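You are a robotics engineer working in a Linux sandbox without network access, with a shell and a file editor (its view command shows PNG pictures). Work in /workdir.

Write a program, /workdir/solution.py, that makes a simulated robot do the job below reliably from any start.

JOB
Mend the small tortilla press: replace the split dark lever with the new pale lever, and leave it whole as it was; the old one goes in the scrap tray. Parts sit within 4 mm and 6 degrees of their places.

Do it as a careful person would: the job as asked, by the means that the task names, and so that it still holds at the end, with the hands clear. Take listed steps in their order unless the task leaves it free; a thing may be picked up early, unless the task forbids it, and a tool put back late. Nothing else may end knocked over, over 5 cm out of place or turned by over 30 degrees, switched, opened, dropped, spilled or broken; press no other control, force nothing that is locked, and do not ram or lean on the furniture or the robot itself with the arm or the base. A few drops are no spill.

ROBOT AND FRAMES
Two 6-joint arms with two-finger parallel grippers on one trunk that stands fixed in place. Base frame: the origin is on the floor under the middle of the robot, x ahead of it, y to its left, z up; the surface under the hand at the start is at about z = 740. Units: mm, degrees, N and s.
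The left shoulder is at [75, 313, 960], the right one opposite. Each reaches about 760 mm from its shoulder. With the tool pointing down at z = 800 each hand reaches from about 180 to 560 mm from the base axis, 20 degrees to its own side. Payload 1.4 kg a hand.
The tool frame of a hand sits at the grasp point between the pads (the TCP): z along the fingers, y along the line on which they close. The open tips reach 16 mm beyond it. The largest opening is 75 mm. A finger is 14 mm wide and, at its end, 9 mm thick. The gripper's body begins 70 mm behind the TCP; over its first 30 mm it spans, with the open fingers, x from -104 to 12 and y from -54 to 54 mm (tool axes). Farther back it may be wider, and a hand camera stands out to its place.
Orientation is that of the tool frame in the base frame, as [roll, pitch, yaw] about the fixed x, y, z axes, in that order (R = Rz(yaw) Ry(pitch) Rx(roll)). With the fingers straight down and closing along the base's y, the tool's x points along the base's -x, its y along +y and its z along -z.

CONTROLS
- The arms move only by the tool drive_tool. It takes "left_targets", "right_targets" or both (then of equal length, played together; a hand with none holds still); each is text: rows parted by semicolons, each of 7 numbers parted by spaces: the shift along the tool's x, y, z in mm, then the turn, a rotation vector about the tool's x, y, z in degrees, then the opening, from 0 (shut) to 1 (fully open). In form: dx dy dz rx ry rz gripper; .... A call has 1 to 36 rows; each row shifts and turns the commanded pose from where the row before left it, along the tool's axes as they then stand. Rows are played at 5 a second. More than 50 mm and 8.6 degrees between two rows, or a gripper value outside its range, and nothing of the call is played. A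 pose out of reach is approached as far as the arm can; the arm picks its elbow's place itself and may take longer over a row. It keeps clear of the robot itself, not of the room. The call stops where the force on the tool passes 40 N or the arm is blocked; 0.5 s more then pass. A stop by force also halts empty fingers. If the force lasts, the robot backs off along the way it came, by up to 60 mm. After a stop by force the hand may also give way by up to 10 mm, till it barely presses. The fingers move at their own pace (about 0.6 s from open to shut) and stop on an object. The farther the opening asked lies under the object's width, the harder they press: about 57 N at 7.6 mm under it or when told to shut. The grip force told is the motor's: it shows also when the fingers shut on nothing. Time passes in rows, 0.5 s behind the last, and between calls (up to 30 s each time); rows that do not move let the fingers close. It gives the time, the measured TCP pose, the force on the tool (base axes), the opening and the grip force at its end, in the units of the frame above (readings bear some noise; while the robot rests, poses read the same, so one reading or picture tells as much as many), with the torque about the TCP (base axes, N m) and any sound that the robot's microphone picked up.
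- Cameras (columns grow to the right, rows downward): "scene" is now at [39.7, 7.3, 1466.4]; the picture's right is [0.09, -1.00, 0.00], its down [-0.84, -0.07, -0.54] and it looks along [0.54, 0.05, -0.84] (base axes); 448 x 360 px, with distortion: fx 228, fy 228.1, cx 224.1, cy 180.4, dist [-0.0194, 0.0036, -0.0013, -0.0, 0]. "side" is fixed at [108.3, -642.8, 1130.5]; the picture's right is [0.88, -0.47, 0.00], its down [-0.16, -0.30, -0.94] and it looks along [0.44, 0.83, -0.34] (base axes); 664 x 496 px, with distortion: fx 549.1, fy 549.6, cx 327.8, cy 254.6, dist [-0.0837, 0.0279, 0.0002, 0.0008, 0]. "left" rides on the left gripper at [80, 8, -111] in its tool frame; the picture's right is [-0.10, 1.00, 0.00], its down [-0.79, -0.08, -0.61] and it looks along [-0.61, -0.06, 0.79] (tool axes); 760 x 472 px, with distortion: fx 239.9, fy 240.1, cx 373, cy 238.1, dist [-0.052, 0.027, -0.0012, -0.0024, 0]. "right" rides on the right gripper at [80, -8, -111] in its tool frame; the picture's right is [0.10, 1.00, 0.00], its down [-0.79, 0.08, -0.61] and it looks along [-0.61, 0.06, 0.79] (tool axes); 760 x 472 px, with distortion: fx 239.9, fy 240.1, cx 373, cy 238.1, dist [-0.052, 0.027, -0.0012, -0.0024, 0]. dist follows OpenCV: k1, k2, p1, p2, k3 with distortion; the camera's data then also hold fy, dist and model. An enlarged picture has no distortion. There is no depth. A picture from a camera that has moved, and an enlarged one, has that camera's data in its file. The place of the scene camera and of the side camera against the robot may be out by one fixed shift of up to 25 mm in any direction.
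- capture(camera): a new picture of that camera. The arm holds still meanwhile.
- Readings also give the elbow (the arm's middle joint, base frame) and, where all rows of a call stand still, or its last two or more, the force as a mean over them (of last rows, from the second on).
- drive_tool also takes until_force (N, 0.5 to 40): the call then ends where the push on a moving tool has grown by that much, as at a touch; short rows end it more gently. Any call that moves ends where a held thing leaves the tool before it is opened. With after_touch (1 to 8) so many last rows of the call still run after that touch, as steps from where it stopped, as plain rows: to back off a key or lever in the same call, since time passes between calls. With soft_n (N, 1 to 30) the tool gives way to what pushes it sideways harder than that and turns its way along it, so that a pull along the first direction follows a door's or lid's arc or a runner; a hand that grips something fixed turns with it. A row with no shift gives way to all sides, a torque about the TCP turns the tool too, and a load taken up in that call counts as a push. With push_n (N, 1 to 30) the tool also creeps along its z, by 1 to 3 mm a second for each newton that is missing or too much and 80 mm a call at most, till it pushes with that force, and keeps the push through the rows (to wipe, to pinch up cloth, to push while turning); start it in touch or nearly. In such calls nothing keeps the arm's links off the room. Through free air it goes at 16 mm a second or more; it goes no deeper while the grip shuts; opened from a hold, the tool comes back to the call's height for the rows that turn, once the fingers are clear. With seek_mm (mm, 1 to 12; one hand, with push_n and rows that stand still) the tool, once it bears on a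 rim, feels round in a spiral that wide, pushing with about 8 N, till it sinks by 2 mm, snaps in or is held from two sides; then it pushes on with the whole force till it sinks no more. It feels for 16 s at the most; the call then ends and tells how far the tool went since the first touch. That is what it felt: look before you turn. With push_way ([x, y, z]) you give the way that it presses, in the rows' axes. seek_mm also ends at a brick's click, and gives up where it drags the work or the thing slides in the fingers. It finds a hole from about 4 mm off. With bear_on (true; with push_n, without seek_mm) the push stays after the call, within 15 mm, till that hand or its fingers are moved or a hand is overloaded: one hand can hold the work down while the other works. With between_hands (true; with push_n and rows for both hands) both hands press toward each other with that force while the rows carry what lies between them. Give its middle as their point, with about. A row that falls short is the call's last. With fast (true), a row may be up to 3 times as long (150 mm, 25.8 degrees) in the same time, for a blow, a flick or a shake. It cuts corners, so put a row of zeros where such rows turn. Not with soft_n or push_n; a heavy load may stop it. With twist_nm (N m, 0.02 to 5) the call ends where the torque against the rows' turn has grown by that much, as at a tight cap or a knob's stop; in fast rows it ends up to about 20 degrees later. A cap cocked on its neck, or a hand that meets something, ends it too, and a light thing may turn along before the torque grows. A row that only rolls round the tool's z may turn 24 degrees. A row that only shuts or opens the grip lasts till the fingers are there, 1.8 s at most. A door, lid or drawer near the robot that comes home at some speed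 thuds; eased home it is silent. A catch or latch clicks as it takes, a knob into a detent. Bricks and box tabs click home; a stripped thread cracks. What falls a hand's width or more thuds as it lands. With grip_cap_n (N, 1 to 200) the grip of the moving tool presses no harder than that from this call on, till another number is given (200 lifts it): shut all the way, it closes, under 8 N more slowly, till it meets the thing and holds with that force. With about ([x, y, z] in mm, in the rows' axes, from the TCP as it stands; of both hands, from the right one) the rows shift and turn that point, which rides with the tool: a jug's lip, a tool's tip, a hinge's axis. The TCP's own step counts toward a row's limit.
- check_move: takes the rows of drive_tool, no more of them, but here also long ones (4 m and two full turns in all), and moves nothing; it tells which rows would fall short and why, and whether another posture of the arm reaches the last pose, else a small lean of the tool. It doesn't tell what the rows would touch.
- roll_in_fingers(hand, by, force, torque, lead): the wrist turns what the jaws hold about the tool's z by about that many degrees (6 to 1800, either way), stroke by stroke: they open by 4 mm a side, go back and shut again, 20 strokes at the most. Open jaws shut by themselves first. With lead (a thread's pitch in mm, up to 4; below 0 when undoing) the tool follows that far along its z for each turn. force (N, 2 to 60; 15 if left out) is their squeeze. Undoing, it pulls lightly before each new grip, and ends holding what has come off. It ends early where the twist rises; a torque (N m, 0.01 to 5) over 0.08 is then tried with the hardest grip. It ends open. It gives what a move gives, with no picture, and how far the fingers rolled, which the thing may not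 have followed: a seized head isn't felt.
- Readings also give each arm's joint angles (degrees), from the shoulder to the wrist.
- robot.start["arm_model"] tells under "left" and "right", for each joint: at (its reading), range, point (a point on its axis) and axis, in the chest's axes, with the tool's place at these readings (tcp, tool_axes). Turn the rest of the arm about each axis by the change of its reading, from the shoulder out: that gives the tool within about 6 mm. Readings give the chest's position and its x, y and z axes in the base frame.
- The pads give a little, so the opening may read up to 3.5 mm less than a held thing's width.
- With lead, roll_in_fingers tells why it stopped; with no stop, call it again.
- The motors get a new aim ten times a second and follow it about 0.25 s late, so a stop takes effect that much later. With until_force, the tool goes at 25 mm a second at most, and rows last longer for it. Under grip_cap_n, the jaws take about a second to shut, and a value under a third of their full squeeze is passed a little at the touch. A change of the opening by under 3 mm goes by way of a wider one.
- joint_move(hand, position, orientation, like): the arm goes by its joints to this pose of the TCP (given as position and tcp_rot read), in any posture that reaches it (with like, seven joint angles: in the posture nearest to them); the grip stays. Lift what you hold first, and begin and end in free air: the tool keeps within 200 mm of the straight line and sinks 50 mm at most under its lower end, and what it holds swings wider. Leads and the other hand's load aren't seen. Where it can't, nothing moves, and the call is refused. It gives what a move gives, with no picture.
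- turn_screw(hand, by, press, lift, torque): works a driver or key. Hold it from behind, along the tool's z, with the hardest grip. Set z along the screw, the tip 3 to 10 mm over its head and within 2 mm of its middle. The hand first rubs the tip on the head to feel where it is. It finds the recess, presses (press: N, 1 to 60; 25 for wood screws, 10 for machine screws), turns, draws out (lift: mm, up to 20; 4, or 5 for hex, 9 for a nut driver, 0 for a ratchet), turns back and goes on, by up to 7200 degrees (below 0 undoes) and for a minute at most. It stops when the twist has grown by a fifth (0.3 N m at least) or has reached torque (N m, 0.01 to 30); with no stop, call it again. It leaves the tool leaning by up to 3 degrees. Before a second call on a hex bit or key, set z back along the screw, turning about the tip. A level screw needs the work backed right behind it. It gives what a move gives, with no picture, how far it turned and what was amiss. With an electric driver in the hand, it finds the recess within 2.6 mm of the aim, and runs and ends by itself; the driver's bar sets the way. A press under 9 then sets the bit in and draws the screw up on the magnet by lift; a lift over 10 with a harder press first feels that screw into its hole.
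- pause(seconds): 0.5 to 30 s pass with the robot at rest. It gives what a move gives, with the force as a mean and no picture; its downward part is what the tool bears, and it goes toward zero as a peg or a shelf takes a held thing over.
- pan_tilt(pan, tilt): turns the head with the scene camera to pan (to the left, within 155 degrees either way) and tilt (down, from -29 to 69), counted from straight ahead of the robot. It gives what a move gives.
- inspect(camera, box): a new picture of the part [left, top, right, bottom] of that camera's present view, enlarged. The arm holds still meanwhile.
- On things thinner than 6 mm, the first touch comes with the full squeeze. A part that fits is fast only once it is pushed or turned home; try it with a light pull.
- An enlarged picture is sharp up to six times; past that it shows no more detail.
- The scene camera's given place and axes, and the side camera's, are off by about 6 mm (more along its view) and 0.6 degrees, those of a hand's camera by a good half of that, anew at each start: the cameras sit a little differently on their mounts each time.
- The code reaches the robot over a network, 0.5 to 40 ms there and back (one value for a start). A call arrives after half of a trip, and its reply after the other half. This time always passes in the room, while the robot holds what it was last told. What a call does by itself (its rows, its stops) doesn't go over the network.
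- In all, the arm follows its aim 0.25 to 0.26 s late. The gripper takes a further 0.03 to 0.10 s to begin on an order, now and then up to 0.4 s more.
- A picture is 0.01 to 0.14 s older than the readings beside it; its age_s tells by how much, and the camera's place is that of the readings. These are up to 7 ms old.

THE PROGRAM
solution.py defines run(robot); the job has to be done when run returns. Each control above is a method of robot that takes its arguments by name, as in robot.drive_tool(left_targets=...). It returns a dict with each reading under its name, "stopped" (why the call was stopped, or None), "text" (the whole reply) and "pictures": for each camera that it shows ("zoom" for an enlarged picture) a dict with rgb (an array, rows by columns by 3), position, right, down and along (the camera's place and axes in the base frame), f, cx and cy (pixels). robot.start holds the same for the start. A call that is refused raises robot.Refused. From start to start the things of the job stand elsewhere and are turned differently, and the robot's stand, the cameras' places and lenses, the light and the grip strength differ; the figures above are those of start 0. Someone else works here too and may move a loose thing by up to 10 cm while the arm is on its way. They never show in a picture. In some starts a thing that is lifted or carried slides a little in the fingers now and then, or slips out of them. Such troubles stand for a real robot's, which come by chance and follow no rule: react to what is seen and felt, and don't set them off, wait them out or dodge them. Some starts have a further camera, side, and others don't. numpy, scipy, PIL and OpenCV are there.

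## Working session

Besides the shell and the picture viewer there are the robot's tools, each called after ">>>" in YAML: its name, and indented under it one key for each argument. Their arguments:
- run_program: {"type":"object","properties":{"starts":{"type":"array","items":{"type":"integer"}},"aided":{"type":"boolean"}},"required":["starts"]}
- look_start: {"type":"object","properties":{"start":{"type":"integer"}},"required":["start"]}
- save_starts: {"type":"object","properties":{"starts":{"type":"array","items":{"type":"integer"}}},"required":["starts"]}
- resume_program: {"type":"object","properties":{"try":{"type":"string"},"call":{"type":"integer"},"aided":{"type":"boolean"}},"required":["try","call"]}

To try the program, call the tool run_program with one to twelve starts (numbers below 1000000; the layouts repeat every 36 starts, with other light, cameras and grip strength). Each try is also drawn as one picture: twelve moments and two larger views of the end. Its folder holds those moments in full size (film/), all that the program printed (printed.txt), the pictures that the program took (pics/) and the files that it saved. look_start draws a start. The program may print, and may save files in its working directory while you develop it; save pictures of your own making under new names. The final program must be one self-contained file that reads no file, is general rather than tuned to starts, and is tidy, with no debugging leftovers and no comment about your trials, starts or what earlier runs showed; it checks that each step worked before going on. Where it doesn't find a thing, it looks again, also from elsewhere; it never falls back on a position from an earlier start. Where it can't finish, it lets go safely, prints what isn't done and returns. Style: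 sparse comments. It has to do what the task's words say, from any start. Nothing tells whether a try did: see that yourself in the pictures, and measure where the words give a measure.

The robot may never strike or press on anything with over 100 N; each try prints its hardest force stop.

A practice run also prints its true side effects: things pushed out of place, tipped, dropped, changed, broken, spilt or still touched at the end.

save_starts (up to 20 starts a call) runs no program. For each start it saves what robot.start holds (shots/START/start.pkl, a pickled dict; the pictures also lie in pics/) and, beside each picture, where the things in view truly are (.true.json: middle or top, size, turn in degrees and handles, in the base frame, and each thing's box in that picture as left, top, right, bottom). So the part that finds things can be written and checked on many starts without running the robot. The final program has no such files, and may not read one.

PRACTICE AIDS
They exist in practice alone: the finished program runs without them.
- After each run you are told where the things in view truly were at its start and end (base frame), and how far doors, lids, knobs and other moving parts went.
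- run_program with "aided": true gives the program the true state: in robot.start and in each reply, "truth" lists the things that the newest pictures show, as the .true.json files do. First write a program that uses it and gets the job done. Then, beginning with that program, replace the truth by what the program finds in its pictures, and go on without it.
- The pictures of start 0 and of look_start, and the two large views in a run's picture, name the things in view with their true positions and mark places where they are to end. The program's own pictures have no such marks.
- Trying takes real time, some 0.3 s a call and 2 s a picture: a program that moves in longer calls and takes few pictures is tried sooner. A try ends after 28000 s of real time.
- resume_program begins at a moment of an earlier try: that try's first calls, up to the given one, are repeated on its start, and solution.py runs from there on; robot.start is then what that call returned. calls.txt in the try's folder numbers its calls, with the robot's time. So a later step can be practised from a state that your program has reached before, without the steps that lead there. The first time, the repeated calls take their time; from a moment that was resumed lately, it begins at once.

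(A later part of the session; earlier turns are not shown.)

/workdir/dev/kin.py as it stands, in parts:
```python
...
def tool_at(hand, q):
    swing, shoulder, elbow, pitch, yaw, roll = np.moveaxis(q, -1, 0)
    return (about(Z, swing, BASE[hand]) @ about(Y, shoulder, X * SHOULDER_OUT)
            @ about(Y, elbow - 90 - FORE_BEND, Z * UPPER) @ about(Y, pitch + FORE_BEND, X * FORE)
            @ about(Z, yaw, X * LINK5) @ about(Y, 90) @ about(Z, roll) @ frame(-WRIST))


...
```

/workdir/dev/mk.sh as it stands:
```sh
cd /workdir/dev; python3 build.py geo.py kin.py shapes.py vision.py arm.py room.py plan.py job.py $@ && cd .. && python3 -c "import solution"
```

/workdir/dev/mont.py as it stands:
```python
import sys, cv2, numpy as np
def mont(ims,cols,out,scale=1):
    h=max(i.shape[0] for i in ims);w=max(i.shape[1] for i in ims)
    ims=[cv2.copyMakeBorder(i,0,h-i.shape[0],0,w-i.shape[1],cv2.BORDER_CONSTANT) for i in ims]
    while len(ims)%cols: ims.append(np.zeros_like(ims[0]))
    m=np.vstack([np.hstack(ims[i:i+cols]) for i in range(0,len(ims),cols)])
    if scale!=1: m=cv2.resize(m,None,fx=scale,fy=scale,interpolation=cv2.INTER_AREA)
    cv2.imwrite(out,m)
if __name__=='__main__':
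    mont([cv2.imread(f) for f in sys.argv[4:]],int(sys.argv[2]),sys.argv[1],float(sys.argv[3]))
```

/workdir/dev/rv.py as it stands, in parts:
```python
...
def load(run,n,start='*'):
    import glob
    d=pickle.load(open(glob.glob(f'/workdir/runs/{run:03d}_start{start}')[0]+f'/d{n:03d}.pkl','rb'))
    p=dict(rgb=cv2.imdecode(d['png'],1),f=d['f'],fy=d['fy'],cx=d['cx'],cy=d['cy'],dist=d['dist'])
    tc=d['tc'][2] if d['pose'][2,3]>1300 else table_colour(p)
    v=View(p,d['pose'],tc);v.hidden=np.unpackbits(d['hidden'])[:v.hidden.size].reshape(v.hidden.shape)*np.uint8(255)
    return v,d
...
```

```bash
cd /workdir/runs; for s in 36 38 41 48; do sed -n '/hand_over/,$p' 035_start$s/log.txt | grep -E "plan|snap|hole|hold|!!|#|settle|fingers" | grep -v -E " (press|tray|old) q" | cut -c1-150; echo; done; python3 - <<'E'
import cv2,glob,numpy as np
rows=[]
for s in (36,38,41,48):
    ims=[cv2.resize(cv2.imread(f),(380,305)) for f in sorted(glob.glob(f'/workdir/runs/035_start{s}/s0*.jpg'))[:1]]
    h=sorted(glob.glob(f'/workdir/runs/035_start{s}/hole*.jpg'),key=lambda f:int(f.split('hole')[1][:-4]))[-1]
    ims.append(cv2.resize(cv2.imread(h),(380,305)))
    rows.append(np.vstack(ims))
cv2.imwrite('/tmp/m.png',np.hstack(rows))
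E
```

```text
   76  30       #7 new q0.97 c0.28 d -3.8 0.2 1.1 0.0 0.5 -0.1
   76  30     hold [62.8 -0.1  9.3] pitch 24.5 w 26.9 on press 401.5 91.8 40.2 -31.6 36.9 -94.4
   84  33     #8 new q0.85 c0.35 d 1.2 12.0 3.2 1.1 -0.4 -1.4
   89  36     settle 1.8 [0.1 1.7 0.5] F [0.7, -0.7, 0.5]
   90  37       fingers 0 27.4 56.9
   90  38     snap 1 [333.3 -69.3 891.9] [0.5, 0.0, 0.4] 27.4 [351.0, -82.0, 882.0]
   92  39       fingers 54.0 54.2 0.1
   92  40     snap 2 [ 412.6 -128.   884.9] [-0.7, -0.2, -1.0] 54.2 [351.0, -81.0, 881.0]
  104  44           #9 new q0.87 c0.50 d -0.2 1.2 2.6 -0.0 1.2 -0.4
  104  44         hold [160.   -0.    8.7] pitch 15.8 w 27.4 on press 387.7 -57.4 -47.5 0.1 -0.9 -139.3
  109  47         settle 2.3 [-1.7  0.4 -1.5] F [-0.3, -0.8, 1.9]
  110  48               fingers 37.4 37.1 0.0
  111  49               fingers 54.0 54.3 0.0
  121  53     hole 0.394 True

   79  30       #7 new q0.87 c0.14 d -0.6 -0.0 1.0 0.0 0.4 -0.0
   79  30     hold [159.8   0.4   7.1] pitch 17.2 w 27.6 on press 357.3 29.1 46.8 18.4 53.5 132.0
   88  33     #8 new q0.84 c0.41 d -0.2 -8.1 7.7 -0.6 0.8 0.5
   93  36     settle 0.7 [-0.2 -0.5 -0. ] F [0.3, -0.8, -0.8]
   95  37       fingers 0 27.2 54.7
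   95  38     snap 1 [305.9 -94.3 899.1] [-0.2, -1.2, -0.1] 27.2 [354.0, -77.0, 885.0]
   96  39       fingers 54.0 54.4 0.0
   96  40     snap 2 [385.1 -83.6 888.1] [-1.6, 0.2, 0.0] 54.4 [354.0, -77.0, 885.0]
  110  44           #9 new q0.80 c0.83 d 1.1 -0.4 -2.4 -0.0 -2.2 0.4
  110  44         hold [79.2 -0.2  7.3] pitch 14.8 w 27.5 on press 356.4 59.6 -50.8 2.0 -0.3 136.1
  116  49         settle 7.3 [-2.1 -1.2 -6.9] F [0.0, -1.5, 1.5]
  118  50               fingers 37.4 36.9 0.0
  119  51               fingers 54.0 54.2 0.2
  130  56     hole 0.404 True

  103  43       #9 new q0.86 c0.32 d 2.3 0.0 1.1 0.0 1.2 0.0
  103  43     hold [158.8   0.3   9.4] pitch 16.7 w 27.2 on press 93.4 -180.3 78.7 42.1 14.3 33.4
  110  46     #10 new q0.89 c0.28 d 3.7 -1.8 3.1 -0.8 0.5 0.3
  115  49     settle 1.4 [-0.3  1.2 -0.1] F [3.3, -1.1, 0.9]
  116  50       fingers 0 27.3 57.5
  116  51     snap 1 [411.9 -38.1 923.7] [2.8, -0.7, -0.3] 27.3 [472.0, -84.0, 914.0]
  118  52       fingers 54.0 54.2 0.1
  118  53     snap 2 [470.3 -86.3 920.5] [1.9, 0.0, 0.7] 54.2 [473.0, -83.0, 912.0]
  130  57           #11 new q0.76 c0.84 d 0.3 0.3 -1.5 0.0 -1.3 -0.2
  130  57         hold [79.9  0.1  7.8] pitch 15.7 w 27.3 on press 100.2 -197.7 -49.0 0.0 0.2 24.3
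  137  62         settle 5.9 [-5.2 -0.6 -2.3] F [-0.6, 0.5, 0.3]
  138  63               fingers 37.3 37.2 0.0
  139  64               fingers 54.0 54.1 0.1
  149  68     hole 0.501 True

   83  31       #7 new q0.98 c0.31 d -1.7 0.0 1.0 -0.0 0.4 0.0
   83  31     hold [62.8 -0.1  6.9] pitch 17.0 w 27.3 on press 27.2 -139.4 72.8 38.5 22.2 54.8
   89  34     #8 new q0.85 c0.62 d -1.9 -0.2 -1.2 0.8 1.7 0.6
   93  36     settle 1.6 [ 1.3 -0.8  0.1] F [-0.4, 0.4, 0.0]
   94  37       fingers 0 27.7 55.1
   94  38     snap 1 [349.7  59.5 909.2] [0.4, 1.9, -0.4] 27.7 [344.0, 71.0, 904.0]
   96  39       fingers 54.0 54.5 0.1
   96  40     snap 2 [265.6 101.1 914.8] [-0.3, -0.9, -0.8] 54.5 [344.0, 71.0, 904.0]
  113  44           #9 new q0.93 c0.48 d 0.5 -1.0 -5.1 -0.0 -2.0 0.2
  113  44         hold [160.    0.3   7.5] pitch 15.0 w 27.2 on press -44.4 132.8 -55.1 -0.9 -1.7 8.3
  116  46         settle 2.0 [-0.3 -0.9 -1.6] F [3.4, -1.4, 1.0]
  117  47               fingers 37.2 37.8 0.0
  119  48               fingers 54.0 54.1 0.1
  127  52     hole 0.349 True
```

View /tmp/m.png

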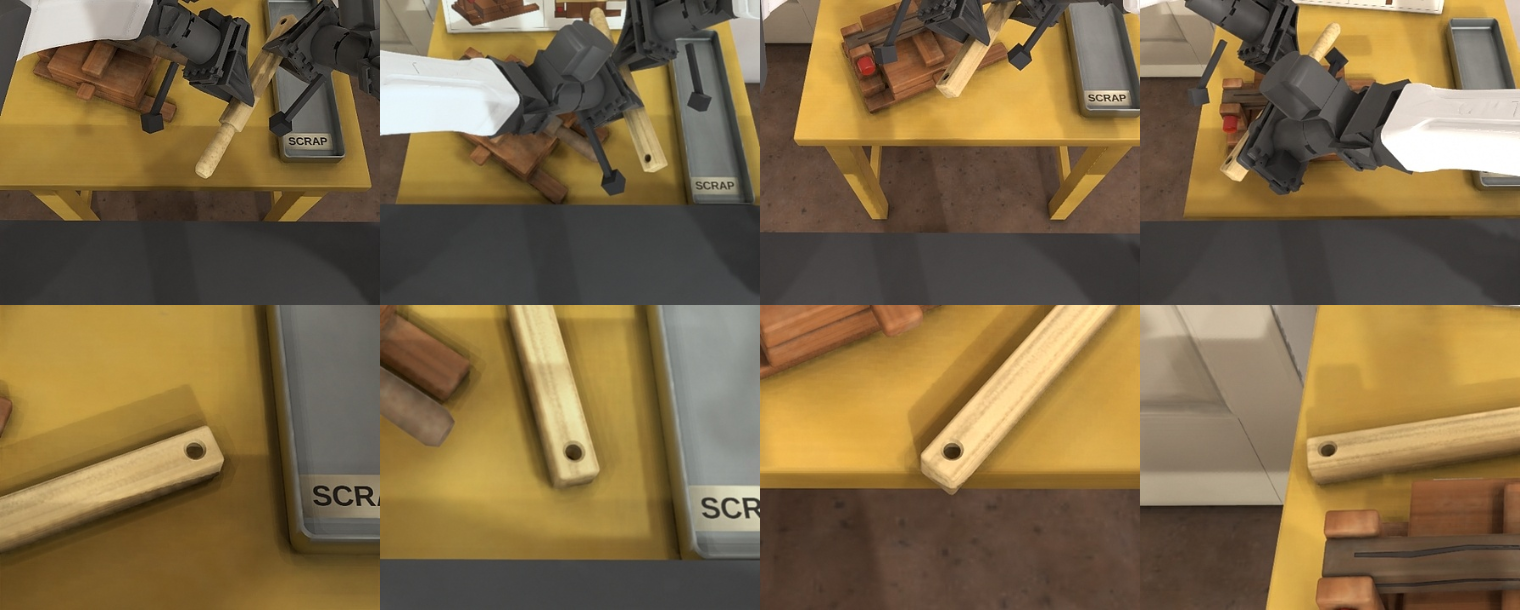

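```bash
cd /workdir/dev; sh mk.sh dbg.py; mkdir -p bak035; cp *.py bak035/; cat sm.py lg.py vw.py; ls ../runs/035_start36
```

```text
import sys,glob,re
for d in sorted(glob.glob(f'/workdir/runs/{int(sys.argv[1]):03d}_*')):
    if len(sys.argv)>3 and d.split('start')[1] not in sys.argv[3:]: continue
    print('==',d.split('/')[-1])
    for l in open(d+'/log.txt'):
        if re.search(sys.argv[2],l): print(re.sub(r' +',' ',l.rstrip()).replace('-0.0 ','0 ').replace(' 0.0 ',' 0 ')[:190])
import sys,glob,re
d=glob.glob(f'/workdir/runs/{int(sys.argv[1]):03d}_start{sys.argv[2]}')[0]
for l in open(d+'/log.txt'):
    w=l.split()
    if w and w[0].isdigit() and float(sys.argv[3])<=int(w[0])<=float(sys.argv[4]) and (len(sys.argv)<6 or re.search(sys.argv[5],l)):
        print(re.sub(r' +',' ',l.rstrip().split('TRUE')[0]).replace('-0.0','0').replace(' 0.0',' 0')[:150])
import sys,glob,cv2
from mont import mont
ims=[]
for a in sys.argv[3:]:
    r,s,n=a.split(':')
    for k in n.split(','): ims.append(cv2.imread(glob.glob(f'/workdir/runs/{int(r):03d}_start{s}')[0]+f'/d{int(k):03d}.jpg'))
mont(ims,int(sys.argv[1]),'/tmp/m.png',float(sys.argv[2]))
calls.txt
d001.jpg
d001.pkl
d002.jpg
d002.pkl
d003.jpg
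d003.pkl
d004.jpg
d004.pkl
d005.jpg
d005.pkl
d006.jpg
d006.pkl
d007.jpg
d007.pkl
d008.jpg
d008.pkl
d009.jpg
d009.pkl
d010.jpg
d010.pkl
film
film.png
hole121.jpg
hole13.jpg
log.txt
moves.pkl
pics
printed.txt
s01.jpg
s02.jpg
solution.py
```

>>> run_program:
  starts: [72,73,74,75,76,77,78,79,80,81,82,83]
  aided: true

```text
start 72: the program ran to its end; ended at 357 s after 206 calls; force stops 0; side effects: none; picture: runs/036_start72/film.png
truly, at the start (base frame, mm): small tortilla press middle [483.0, 148.0, 798.0], turned -110.0 degrees; new pale lever middle [479.0, -69.0, 754.0], turned -178.0 degrees; red-knobbed pivot pin middle [517.0, 264.0, 838.0], turned -111.0 degrees; split dark lever middle [477.0, 134.0, 838.0], turned -110.0 degrees; mend tray top [462.0, -200.0, 744.0], turned -90.0 degrees; small tortilla press lid middle [484.0, 157.0, 797.0], turned to -0.0 degrees (shut 0.0, open 105.0); scrap tray middle [462.0, -200.0, 757.0], turned -90.0 degrees
truly, at the end (base frame, mm): small tortilla press middle [483.0, 148.0, 798.0], turned -110.0 degrees; new pale lever middle [477.0, 134.0, 838.0], turned -111.0 degrees; red-knobbed pivot pin middle [517.0, 264.0, 838.0], turned -110.0 degrees; split dark lever middle [469.0, -201.0, 758.0], turned -180.0 degrees; mend tray top [462.0, -200.0, 744.0], turned -90.0 degrees; scrap tray middle [462.0, -200.0, 757.0], turned -90.0 degrees; small tortilla press lid middle [484.0, 157.0, 797.0], turned to -0.0 degrees (shut 0.0, open 105.0)
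truly, parts that move: small tortilla press lid turns from 0 (shut) to 105 (open) degrees: -0 at the start, -0 to -0 on the way, -0 at the end
Done: the pale lever is pinned in the press and the dark one lies in the scrap tray.

start 73: the program ran to its end; ended at 368 s after 222 calls; force stops 0; side effects: none; picture: runs/036_start73/film.png
truly, at the start (base frame, mm): small tortilla press middle [545.0, 126.0, 798.0], turned -54.0 degrees; new pale lever middle [547.0, -87.0, 754.0], turned -2.0 degrees; red-knobbed pivot pin middle [467.0, 218.0, 838.0], turned -54.0 degrees; split dark lever middle [554.0, 114.0, 838.0], turned -54.0 degrees; mend tray top [512.0, -200.0, 744.0], turned -90.0 degrees; small tortilla press lid middle [538.0, 132.0, 797.0], turned to -0.0 degrees (shut 0.0, open 105.0); scrap tray middle [512.0, -200.0, 757.0], turned -90.0 degrees
truly, at the end (base frame, mm): small tortilla press middle [545.0, 126.0, 798.0], turned -54.0 degrees; new pale lever middle [554.0, 114.0, 838.0], turned -54.0 degrees; red-knobbed pivot pin middle [467.0, 218.0, 838.0], turned -54.0 degrees; split dark lever middle [522.0, -194.0, 758.0], turned -179.0 degrees; mend tray top [512.0, -200.0, 744.0], turned -90.0 degrees; scrap tray middle [512.0, -200.0, 757.0], turned -90.0 degrees
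truly, parts that move: small tortilla press lid turns from 0 (shut) to 105 (open) degrees: -0 at the start, -0 to -0 on the way, -0 at the end
Done: the pale lever is pinned in the press and the dark one lies in the scrap tray.

start 74: the program ran to its end; ended at 365 s after 206 calls; force stops 0; side effects: none; picture: runs/036_start74/film.png
truly, at the start (base frame, mm): small tortilla press middle [336.0, 95.0, 798.0], turned -125.0 degrees; new pale lever middle [329.0, -152.0, 754.0], turned -4.0 degrees; red-knobbed pivot pin middle [398.0, 198.0, 838.0], turned -125.0 degrees; split dark lever middle [327.0, 83.0, 838.0], turned -125.0 degrees; mend tray top [362.0, -250.0, 744.0], turned -90.0 degrees; small tortilla press lid middle [339.0, 103.0, 797.0], turned to -0.0 degrees (shut 0.0, open 105.0); scrap tray middle [362.0, -250.0, 757.0], turned -90.0 degrees; leaflet middle [655.0, 66.0, 873.0], turned -88.0 degrees
truly, at the end (base frame, mm): small tortilla press middle [336.0, 95.0, 798.0], turned -125.0 degrees; new pale lever middle [328.0, 82.0, 838.0], turned -125.0 degrees; red-knobbed pivot pin middle [399.0, 198.0, 838.0], turned -125.0 degrees; split dark lever middle [360.0, -249.0, 758.0], turned 180.0 degrees; mend tray top [362.0, -250.0, 744.0], turned -90.0 degrees; scrap tray middle [362.0, -250.0, 757.0], turned -90.0 degrees; small tortilla press lid middle [339.0, 103.0, 797.0], turned to -0.0 degrees (shut 0.0, open 105.0)
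truly, parts that move: small tortilla press lid turns from 0 (shut) to 105 (open) degrees: -0 at the start, -0 to -0 on the way, -0 at the end
Done: the pale lever is pinned in the press and the dark one lies in the scrap tray.

start 75: the program ran to its end; ended at 345 s after 194 calls; force stops 0; side effects: none; picture: runs/036_start75/film.png
truly, at the start (base frame, mm): small tortilla press middle [461.0, 181.0, 798.0], turned -111.0 degrees; new pale lever middle [457.0, -48.0, 754.0], turned 3.0 degrees; red-knobbed pivot pin middle [496.0, 296.0, 838.0], turned -111.0 degrees; split dark lever middle [455.0, 167.0, 838.0], turned -111.0 degrees; mend tray top [462.0, -150.0, 744.0], turned -90.0 degrees; small tortilla press lid middle [462.0, 190.0, 797.0], turned to -0.0 degrees (shut 0.0, open 105.0); scrap tray middle [462.0, -150.0, 757.0], turned -90.0 degrees
truly, at the end (base frame, mm): small tortilla press middle [461.0, 181.0, 798.0], turned -111.0 degrees; new pale lever middle [457.0, 166.0, 838.0], turned -111.0 degrees; red-knobbed pivot pin middle [497.0, 296.0, 838.0], turned -111.0 degrees; split dark lever middle [461.0, -151.0, 758.0], turned -180.0 degrees; mend tray top [462.0, -150.0, 744.0], turned -90.0 degrees; small tortilla press lid middle [462.0, 190.0, 797.0], turned to -0.0 degrees (shut 0.0, open 105.0)
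truly, parts that move: small tortilla press lid turns from 0 (shut) to 105 (open) degrees: -0 at the start, -0 to -0 on the way, -0 at the end
Done: the pale lever is pinned in the press and the dark one lies in the scrap tray.

start 76: the program ran to its end; ended at 407 s after 217 calls; force stops 0; side effects: none; picture: runs/036_start76/film.png
truly, at the start (base frame, mm): small tortilla press middle [450.0, 128.0, 798.0], turned -93.0 degrees; new pale lever middle [344.0, -94.0, 754.0], turned 6.0 degrees; red-knobbed pivot pin middle [448.0, 249.0, 838.0], turned -93.0 degrees; split dark lever middle [450.0, 113.0, 838.0], turned -93.0 degrees; mend tray top [362.0, -250.0, 744.0], turned -90.0 degrees; small tortilla press lid middle [449.0, 137.0, 797.0], turned to -0.0 degrees (shut 0.0, open 105.0); scrap tray middle [362.0, -250.0, 757.0], turned -90.0 degrees; leaflet middle [708.0, 42.0, 873.0], turned -91.0 degrees
truly, at the end (base frame, mm): small tortilla press middle [450.0, 129.0, 798.0], turned -93.0 degrees; new pale lever middle [452.0, 113.0, 838.0], turned -92.0 degrees; red-knobbed pivot pin middle [448.0, 249.0, 838.0], turned -92.0 degrees; split dark lever middle [364.0, -251.0, 758.0], turned 180.0 degrees; mend tray top [362.0, -249.0, 744.0], turned -90.0 degrees; scrap tray middle [362.0, -249.0, 757.0], turned -90.0 degrees; small tortilla press lid middle [449.0, 137.0, 797.0], turned to -0.0 degrees (shut 0.0, open 105.0)
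truly, parts that move: small tortilla press lid turns from 0 (shut) to 105 (open) degrees: -0 at the start, -0 to -0 on the way, -0 at the end
t157 grasp Setback: the pale lever isn't where it was.
Done: the pale lever is pinned in the press and the dark one lies in the scrap tray.

start 77: the program ran to its end; ended at 412 s after 239 calls; force stops 0; side effects: none; picture: runs/036_start77/film.png
truly, at the start (base frame, mm): small tortilla press middle [525.0, 35.0, 798.0], turned -64.0 degrees; new pale lever middle [562.0, -180.0, 754.0], turned -4.0 degrees; red-knobbed pivot pin middle [465.0, 140.0, 838.0], turned -64.0 degrees; split dark lever middle [531.0, 21.0, 838.0], turned -64.0 degrees; mend tray top [562.0, -300.0, 744.0], turned -90.0 degrees; small tortilla press lid middle [519.0, 42.0, 797.0], turned to -0.0 degrees (shut 0.0, open 105.0); scrap tray middle [562.0, -300.0, 757.0], turned -90.0 degrees
truly, at the end (base frame, mm): small tortilla press middle [525.0, 35.0, 798.0], turned -64.0 degrees; new pale lever middle [533.0, 22.0, 838.0], turned -64.0 degrees; red-knobbed pivot pin middle [466.0, 140.0, 838.0], turned -64.0 degrees; split dark lever middle [557.0, -300.0, 758.0], turned -179.0 degrees; mend tray top [562.0, -300.0, 744.0], turned -90.0 degrees; scrap tray middle [562.0, -300.0, 757.0], turned -90.0 degrees
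truly, parts that move: small tortilla press lid turns from 0 (shut) to 105 (open) degrees: -0 at the start, -0 to -0 on the way, -0 at the end
Done: the pale lever is pinned in the press and the dark one lies in the scrap tray.

start 78: the program ran to its end; ended at 334 s after 194 calls; force stops 0; side effects: none; picture: runs/036_start78/film.png
truly, at the start (base frame, mm): small tortilla press middle [486.0, 176.0, 798.0], turned -93.0 degrees; new pale lever middle [534.0, -15.0, 754.0], turned -2.0 degrees; red-knobbed pivot pin middle [483.0, 297.0, 838.0], turned -93.0 degrees; split dark lever middle [485.0, 161.0, 838.0], turned -93.0 degrees; mend tray top [512.0, -150.0, 744.0], turned -90.0 degrees; small tortilla press lid middle [484.0, 185.0, 797.0], turned to -0.0 degrees (shut 0.0, open 105.0); scrap tray middle [512.0, -150.0, 757.0], turned -90.0 degrees
truly, at the end (base frame, mm): small tortilla press middle [486.0, 176.0, 798.0], turned -93.0 degrees; new pale lever middle [485.0, 161.0, 838.0], turned -93.0 degrees; red-knobbed pivot pin middle [484.0, 297.0, 838.0], turned -93.0 degrees; split dark lever middle [508.0, -150.0, 758.0], turned -180.0 degrees; mend tray top [512.0, -150.0, 744.0], turned -90.0 degrees; small tortilla press lid middle [484.0, 185.0, 797.0], turned to -0.0 degrees (shut 0.0, open 105.0)
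truly, parts that move: small tortilla press lid turns from 0 (shut) to 105 (open) degrees: -0 at the start, -0 to -0 on the way, -0 at the end
Done: the pale lever is pinned in the press and the dark one lies in the scrap tray.

start 79: the program ran to its end; ended at 347 s after 199 calls; force stops 0; side effects: none; picture: runs/036_start79/film.png
truly, at the start (base frame, mm): small tortilla press middle [397.0, 5.0, 798.0], turned -104.0 degrees; new pale lever middle [446.0, -202.0, 754.0], turned 4.0 degrees; red-knobbed pivot pin middle [418.0, 123.0, 838.0], turned -104.0 degrees; split dark lever middle [393.0, -10.0, 838.0], turned -104.0 degrees; mend tray top [412.0, -300.0, 744.0], turned -90.0 degrees; small tortilla press lid middle [397.0, 13.0, 797.0], turned to -0.0 degrees (shut 0.0, open 105.0); scrap tray middle [412.0, -300.0, 757.0], turned -90.0 degrees
truly, at the end (base frame, mm): small tortilla press middle [397.0, 5.0, 798.0], turned -104.0 degrees; new pale lever middle [393.0, -11.0, 838.0], turned -104.0 degrees; red-knobbed pivot pin middle [418.0, 123.0, 838.0], turned -104.0 degrees; split dark lever middle [411.0, -299.0, 758.0], turned -180.0 degrees; mend tray top [412.0, -297.0, 744.0], turned -90.0 degrees; scrap tray middle [412.0, -297.0, 757.0], turned -90.0 degrees
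truly, parts that move: small tortilla press lid turns from 0 (shut) to 105 (open) degrees: -0 at the start, -0 to -0 on the way, -0 at the end
Done: the pale lever is pinned in the press and the dark one lies in the scrap tray.

start 80: the program ran to its end; ended at 466 s after 273 calls; force stops 0; side effects: none; picture: runs/036_start80/film.png
truly, at the start (base frame, mm): small tortilla press middle [518.0, 200.0, 798.0], turned -40.0 degrees; new pale lever middle [505.0, -38.0, 754.0], turned 174.0 degrees; red-knobbed pivot pin middle [421.0, 271.0, 838.0], turned -40.0 degrees; split dark lever middle [530.0, 190.0, 838.0], turned -40.0 degrees; mend tray top [527.0, -172.0, 744.0], turned 82.0 degrees; small tortilla press lid middle [510.0, 203.0, 797.0], turned to -0.0 degrees (shut 0.0, open 105.0); scrap tray middle [527.0, -172.0, 757.0], turned 82.0 degrees
truly, at the end (base frame, mm): small tortilla press middle [518.0, 200.0, 798.0], turned -40.0 degrees; new pale lever middle [530.0, 189.0, 838.0], turned -41.0 degrees; red-knobbed pivot pin middle [421.0, 271.0, 838.0], turned -41.0 degrees; split dark lever middle [523.0, -171.0, 758.0], turned -9.0 degrees; mend tray top [527.0, -172.0, 744.0], turned 82.0 degrees; small tortilla press lid middle [510.0, 203.0, 797.0], turned to -0.0 degrees (shut 0.0, open 105.0)
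truly, parts that move: small tortilla press lid turns from 0 (shut) to 105 (open) degrees: -0 at the start, -0 to -0 on the way, -0 at the end
t163 scrap Setback: the right arm fell short: stopped in row 11 (right hand): the held thing left the tool; the commanded pose is now the measured one.
Done: the pale lever is pinned in the press and the dark one lies in the scrap tray.

start 81: the program ran to its end; ended at 384 s after 226 calls; force stops 0; side effects: none; picture: runs/036_start81/film.png
truly, at the start (base frame, mm): small tortilla press middle [496.0, 57.0, 798.0], turned -80.0 degrees; new pale lever middle [536.0, -138.0, 754.0], turned 4.0 degrees; red-knobbed pivot pin middle [466.0, 174.0, 838.0], turned -80.0 degrees; split dark lever middle [499.0, 42.0, 838.0], turned -80.0 degrees; mend tray top [512.0, -250.0, 744.0], turned -90.0 degrees; small tortilla press lid middle [492.0, 65.0, 797.0], turned to -0.0 degrees (shut 0.0, open 105.0); scrap tray middle [512.0, -250.0, 757.0], turned -90.0 degrees
truly, at the end (base frame, mm): small tortilla press middle [496.0, 57.0, 798.0], turned -80.0 degrees; new pale lever middle [500.0, 42.0, 838.0], turned -79.0 degrees; red-knobbed pivot pin middle [466.0, 174.0, 838.0], turned -80.0 degrees; split dark lever middle [514.0, -248.0, 758.0], turned -180.0 degrees; mend tray top [512.0, -249.0, 744.0], turned -90.0 degrees; scrap tray middle [512.0, -249.0, 757.0], turned -90.0 degrees
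truly, parts that move: small tortilla press lid turns from 0 (shut) to 105 (open) degrees: -0 at the start, -0 to -0 on the way, -0 at the end
Done: the pale lever is pinned in the press and the dark one lies in the scrap tray.

start 82: the program ran to its end; ended at 345 s after 207 calls; force stops 0; side effects: none; picture: runs/036_start82/film.png
truly, at the start (base frame, mm): small tortilla press middle [561.0, 171.0, 798.0], turned -59.0 degrees; new pale lever middle [500.0, -68.0, 754.0], turned -6.0 degrees; red-knobbed pivot pin middle [493.0, 270.0, 838.0], turned -59.0 degrees; split dark lever middle [569.0, 158.0, 838.0], turned -59.0 degrees; mend tray top [512.0, -200.0, 744.0], turned -90.0 degrees; scrap tray middle [512.0, -200.0, 757.0], turned -90.0 degrees; small tortilla press lid middle [556.0, 177.0, 797.0], turned to -0.0 degrees (shut 0.0, open 105.0)
truly, at the end (base frame, mm): small tortilla press middle [561.0, 171.0, 798.0], turned -59.0 degrees; new pale lever middle [570.0, 158.0, 838.0], turned -59.0 degrees; red-knobbed pivot pin middle [493.0, 270.0, 838.0], turned -59.0 degrees; split dark lever middle [519.0, -198.0, 758.0], turned -180.0 degrees; mend tray top [512.0, -200.0, 744.0], turned -90.0 degrees; scrap tray middle [512.0, -200.0, 757.0], turned -90.0 degrees
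truly, parts that move: small tortilla press lid turns from 0 (shut) to 105 (open) degrees: -0 at the start, -0 to -0 on the way, -0 at the end
Done: the pale lever is pinned in the press and the dark one lies in the scrap tray.

start 83: the program ran to its end; ended at 498 s after 303 calls; force stops 0; side effects: none; picture: runs/036_start83/film.png
truly, at the start (base frame, mm): small tortilla press middle [442.0, 5.0, 798.0], turned -56.0 degrees; new pale lever middle [517.0, -234.0, 754.0], turned 2.0 degrees; red-knobbed pivot pin middle [368.0, 99.0, 838.0], turned -56.0 degrees; split dark lever middle [451.0, -8.0, 838.0], turned -56.0 degrees; mend tray top [462.0, -350.0, 744.0], turned -90.0 degrees; small tortilla press lid middle [436.0, 10.0, 797.0], turned to -0.0 degrees (shut 0.0, open 105.0); scrap tray middle [462.0, -350.0, 757.0], turned -90.0 degrees
truly, at the end (base frame, mm): small tortilla press middle [442.0, 5.0, 798.0], turned -56.0 degrees; new pale lever middle [451.0, -8.0, 838.0], turned -56.0 degrees; red-knobbed pivot pin middle [368.0, 100.0, 838.0], turned -56.0 degrees; split dark lever middle [461.0, -350.0, 758.0], turned -180.0 degrees; mend tray top [462.0, -350.0, 744.0], turned -90.0 degrees; scrap tray middle [462.0, -350.0, 757.0], turned -90.0 degrees
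truly, parts that move: small tortilla press lid turns from 0 (shut) to 105 (open) degrees: -0 at the start, -0 to -0 on the way, -0 at the end
t187 lift Setback: the right arm fell short: stopped in row 10 (right hand): the held thing left the tool; the commanded pose is now the measured one.
Done: the pale lever is pinned in the press and the dark one lies in the scrap tray.
```

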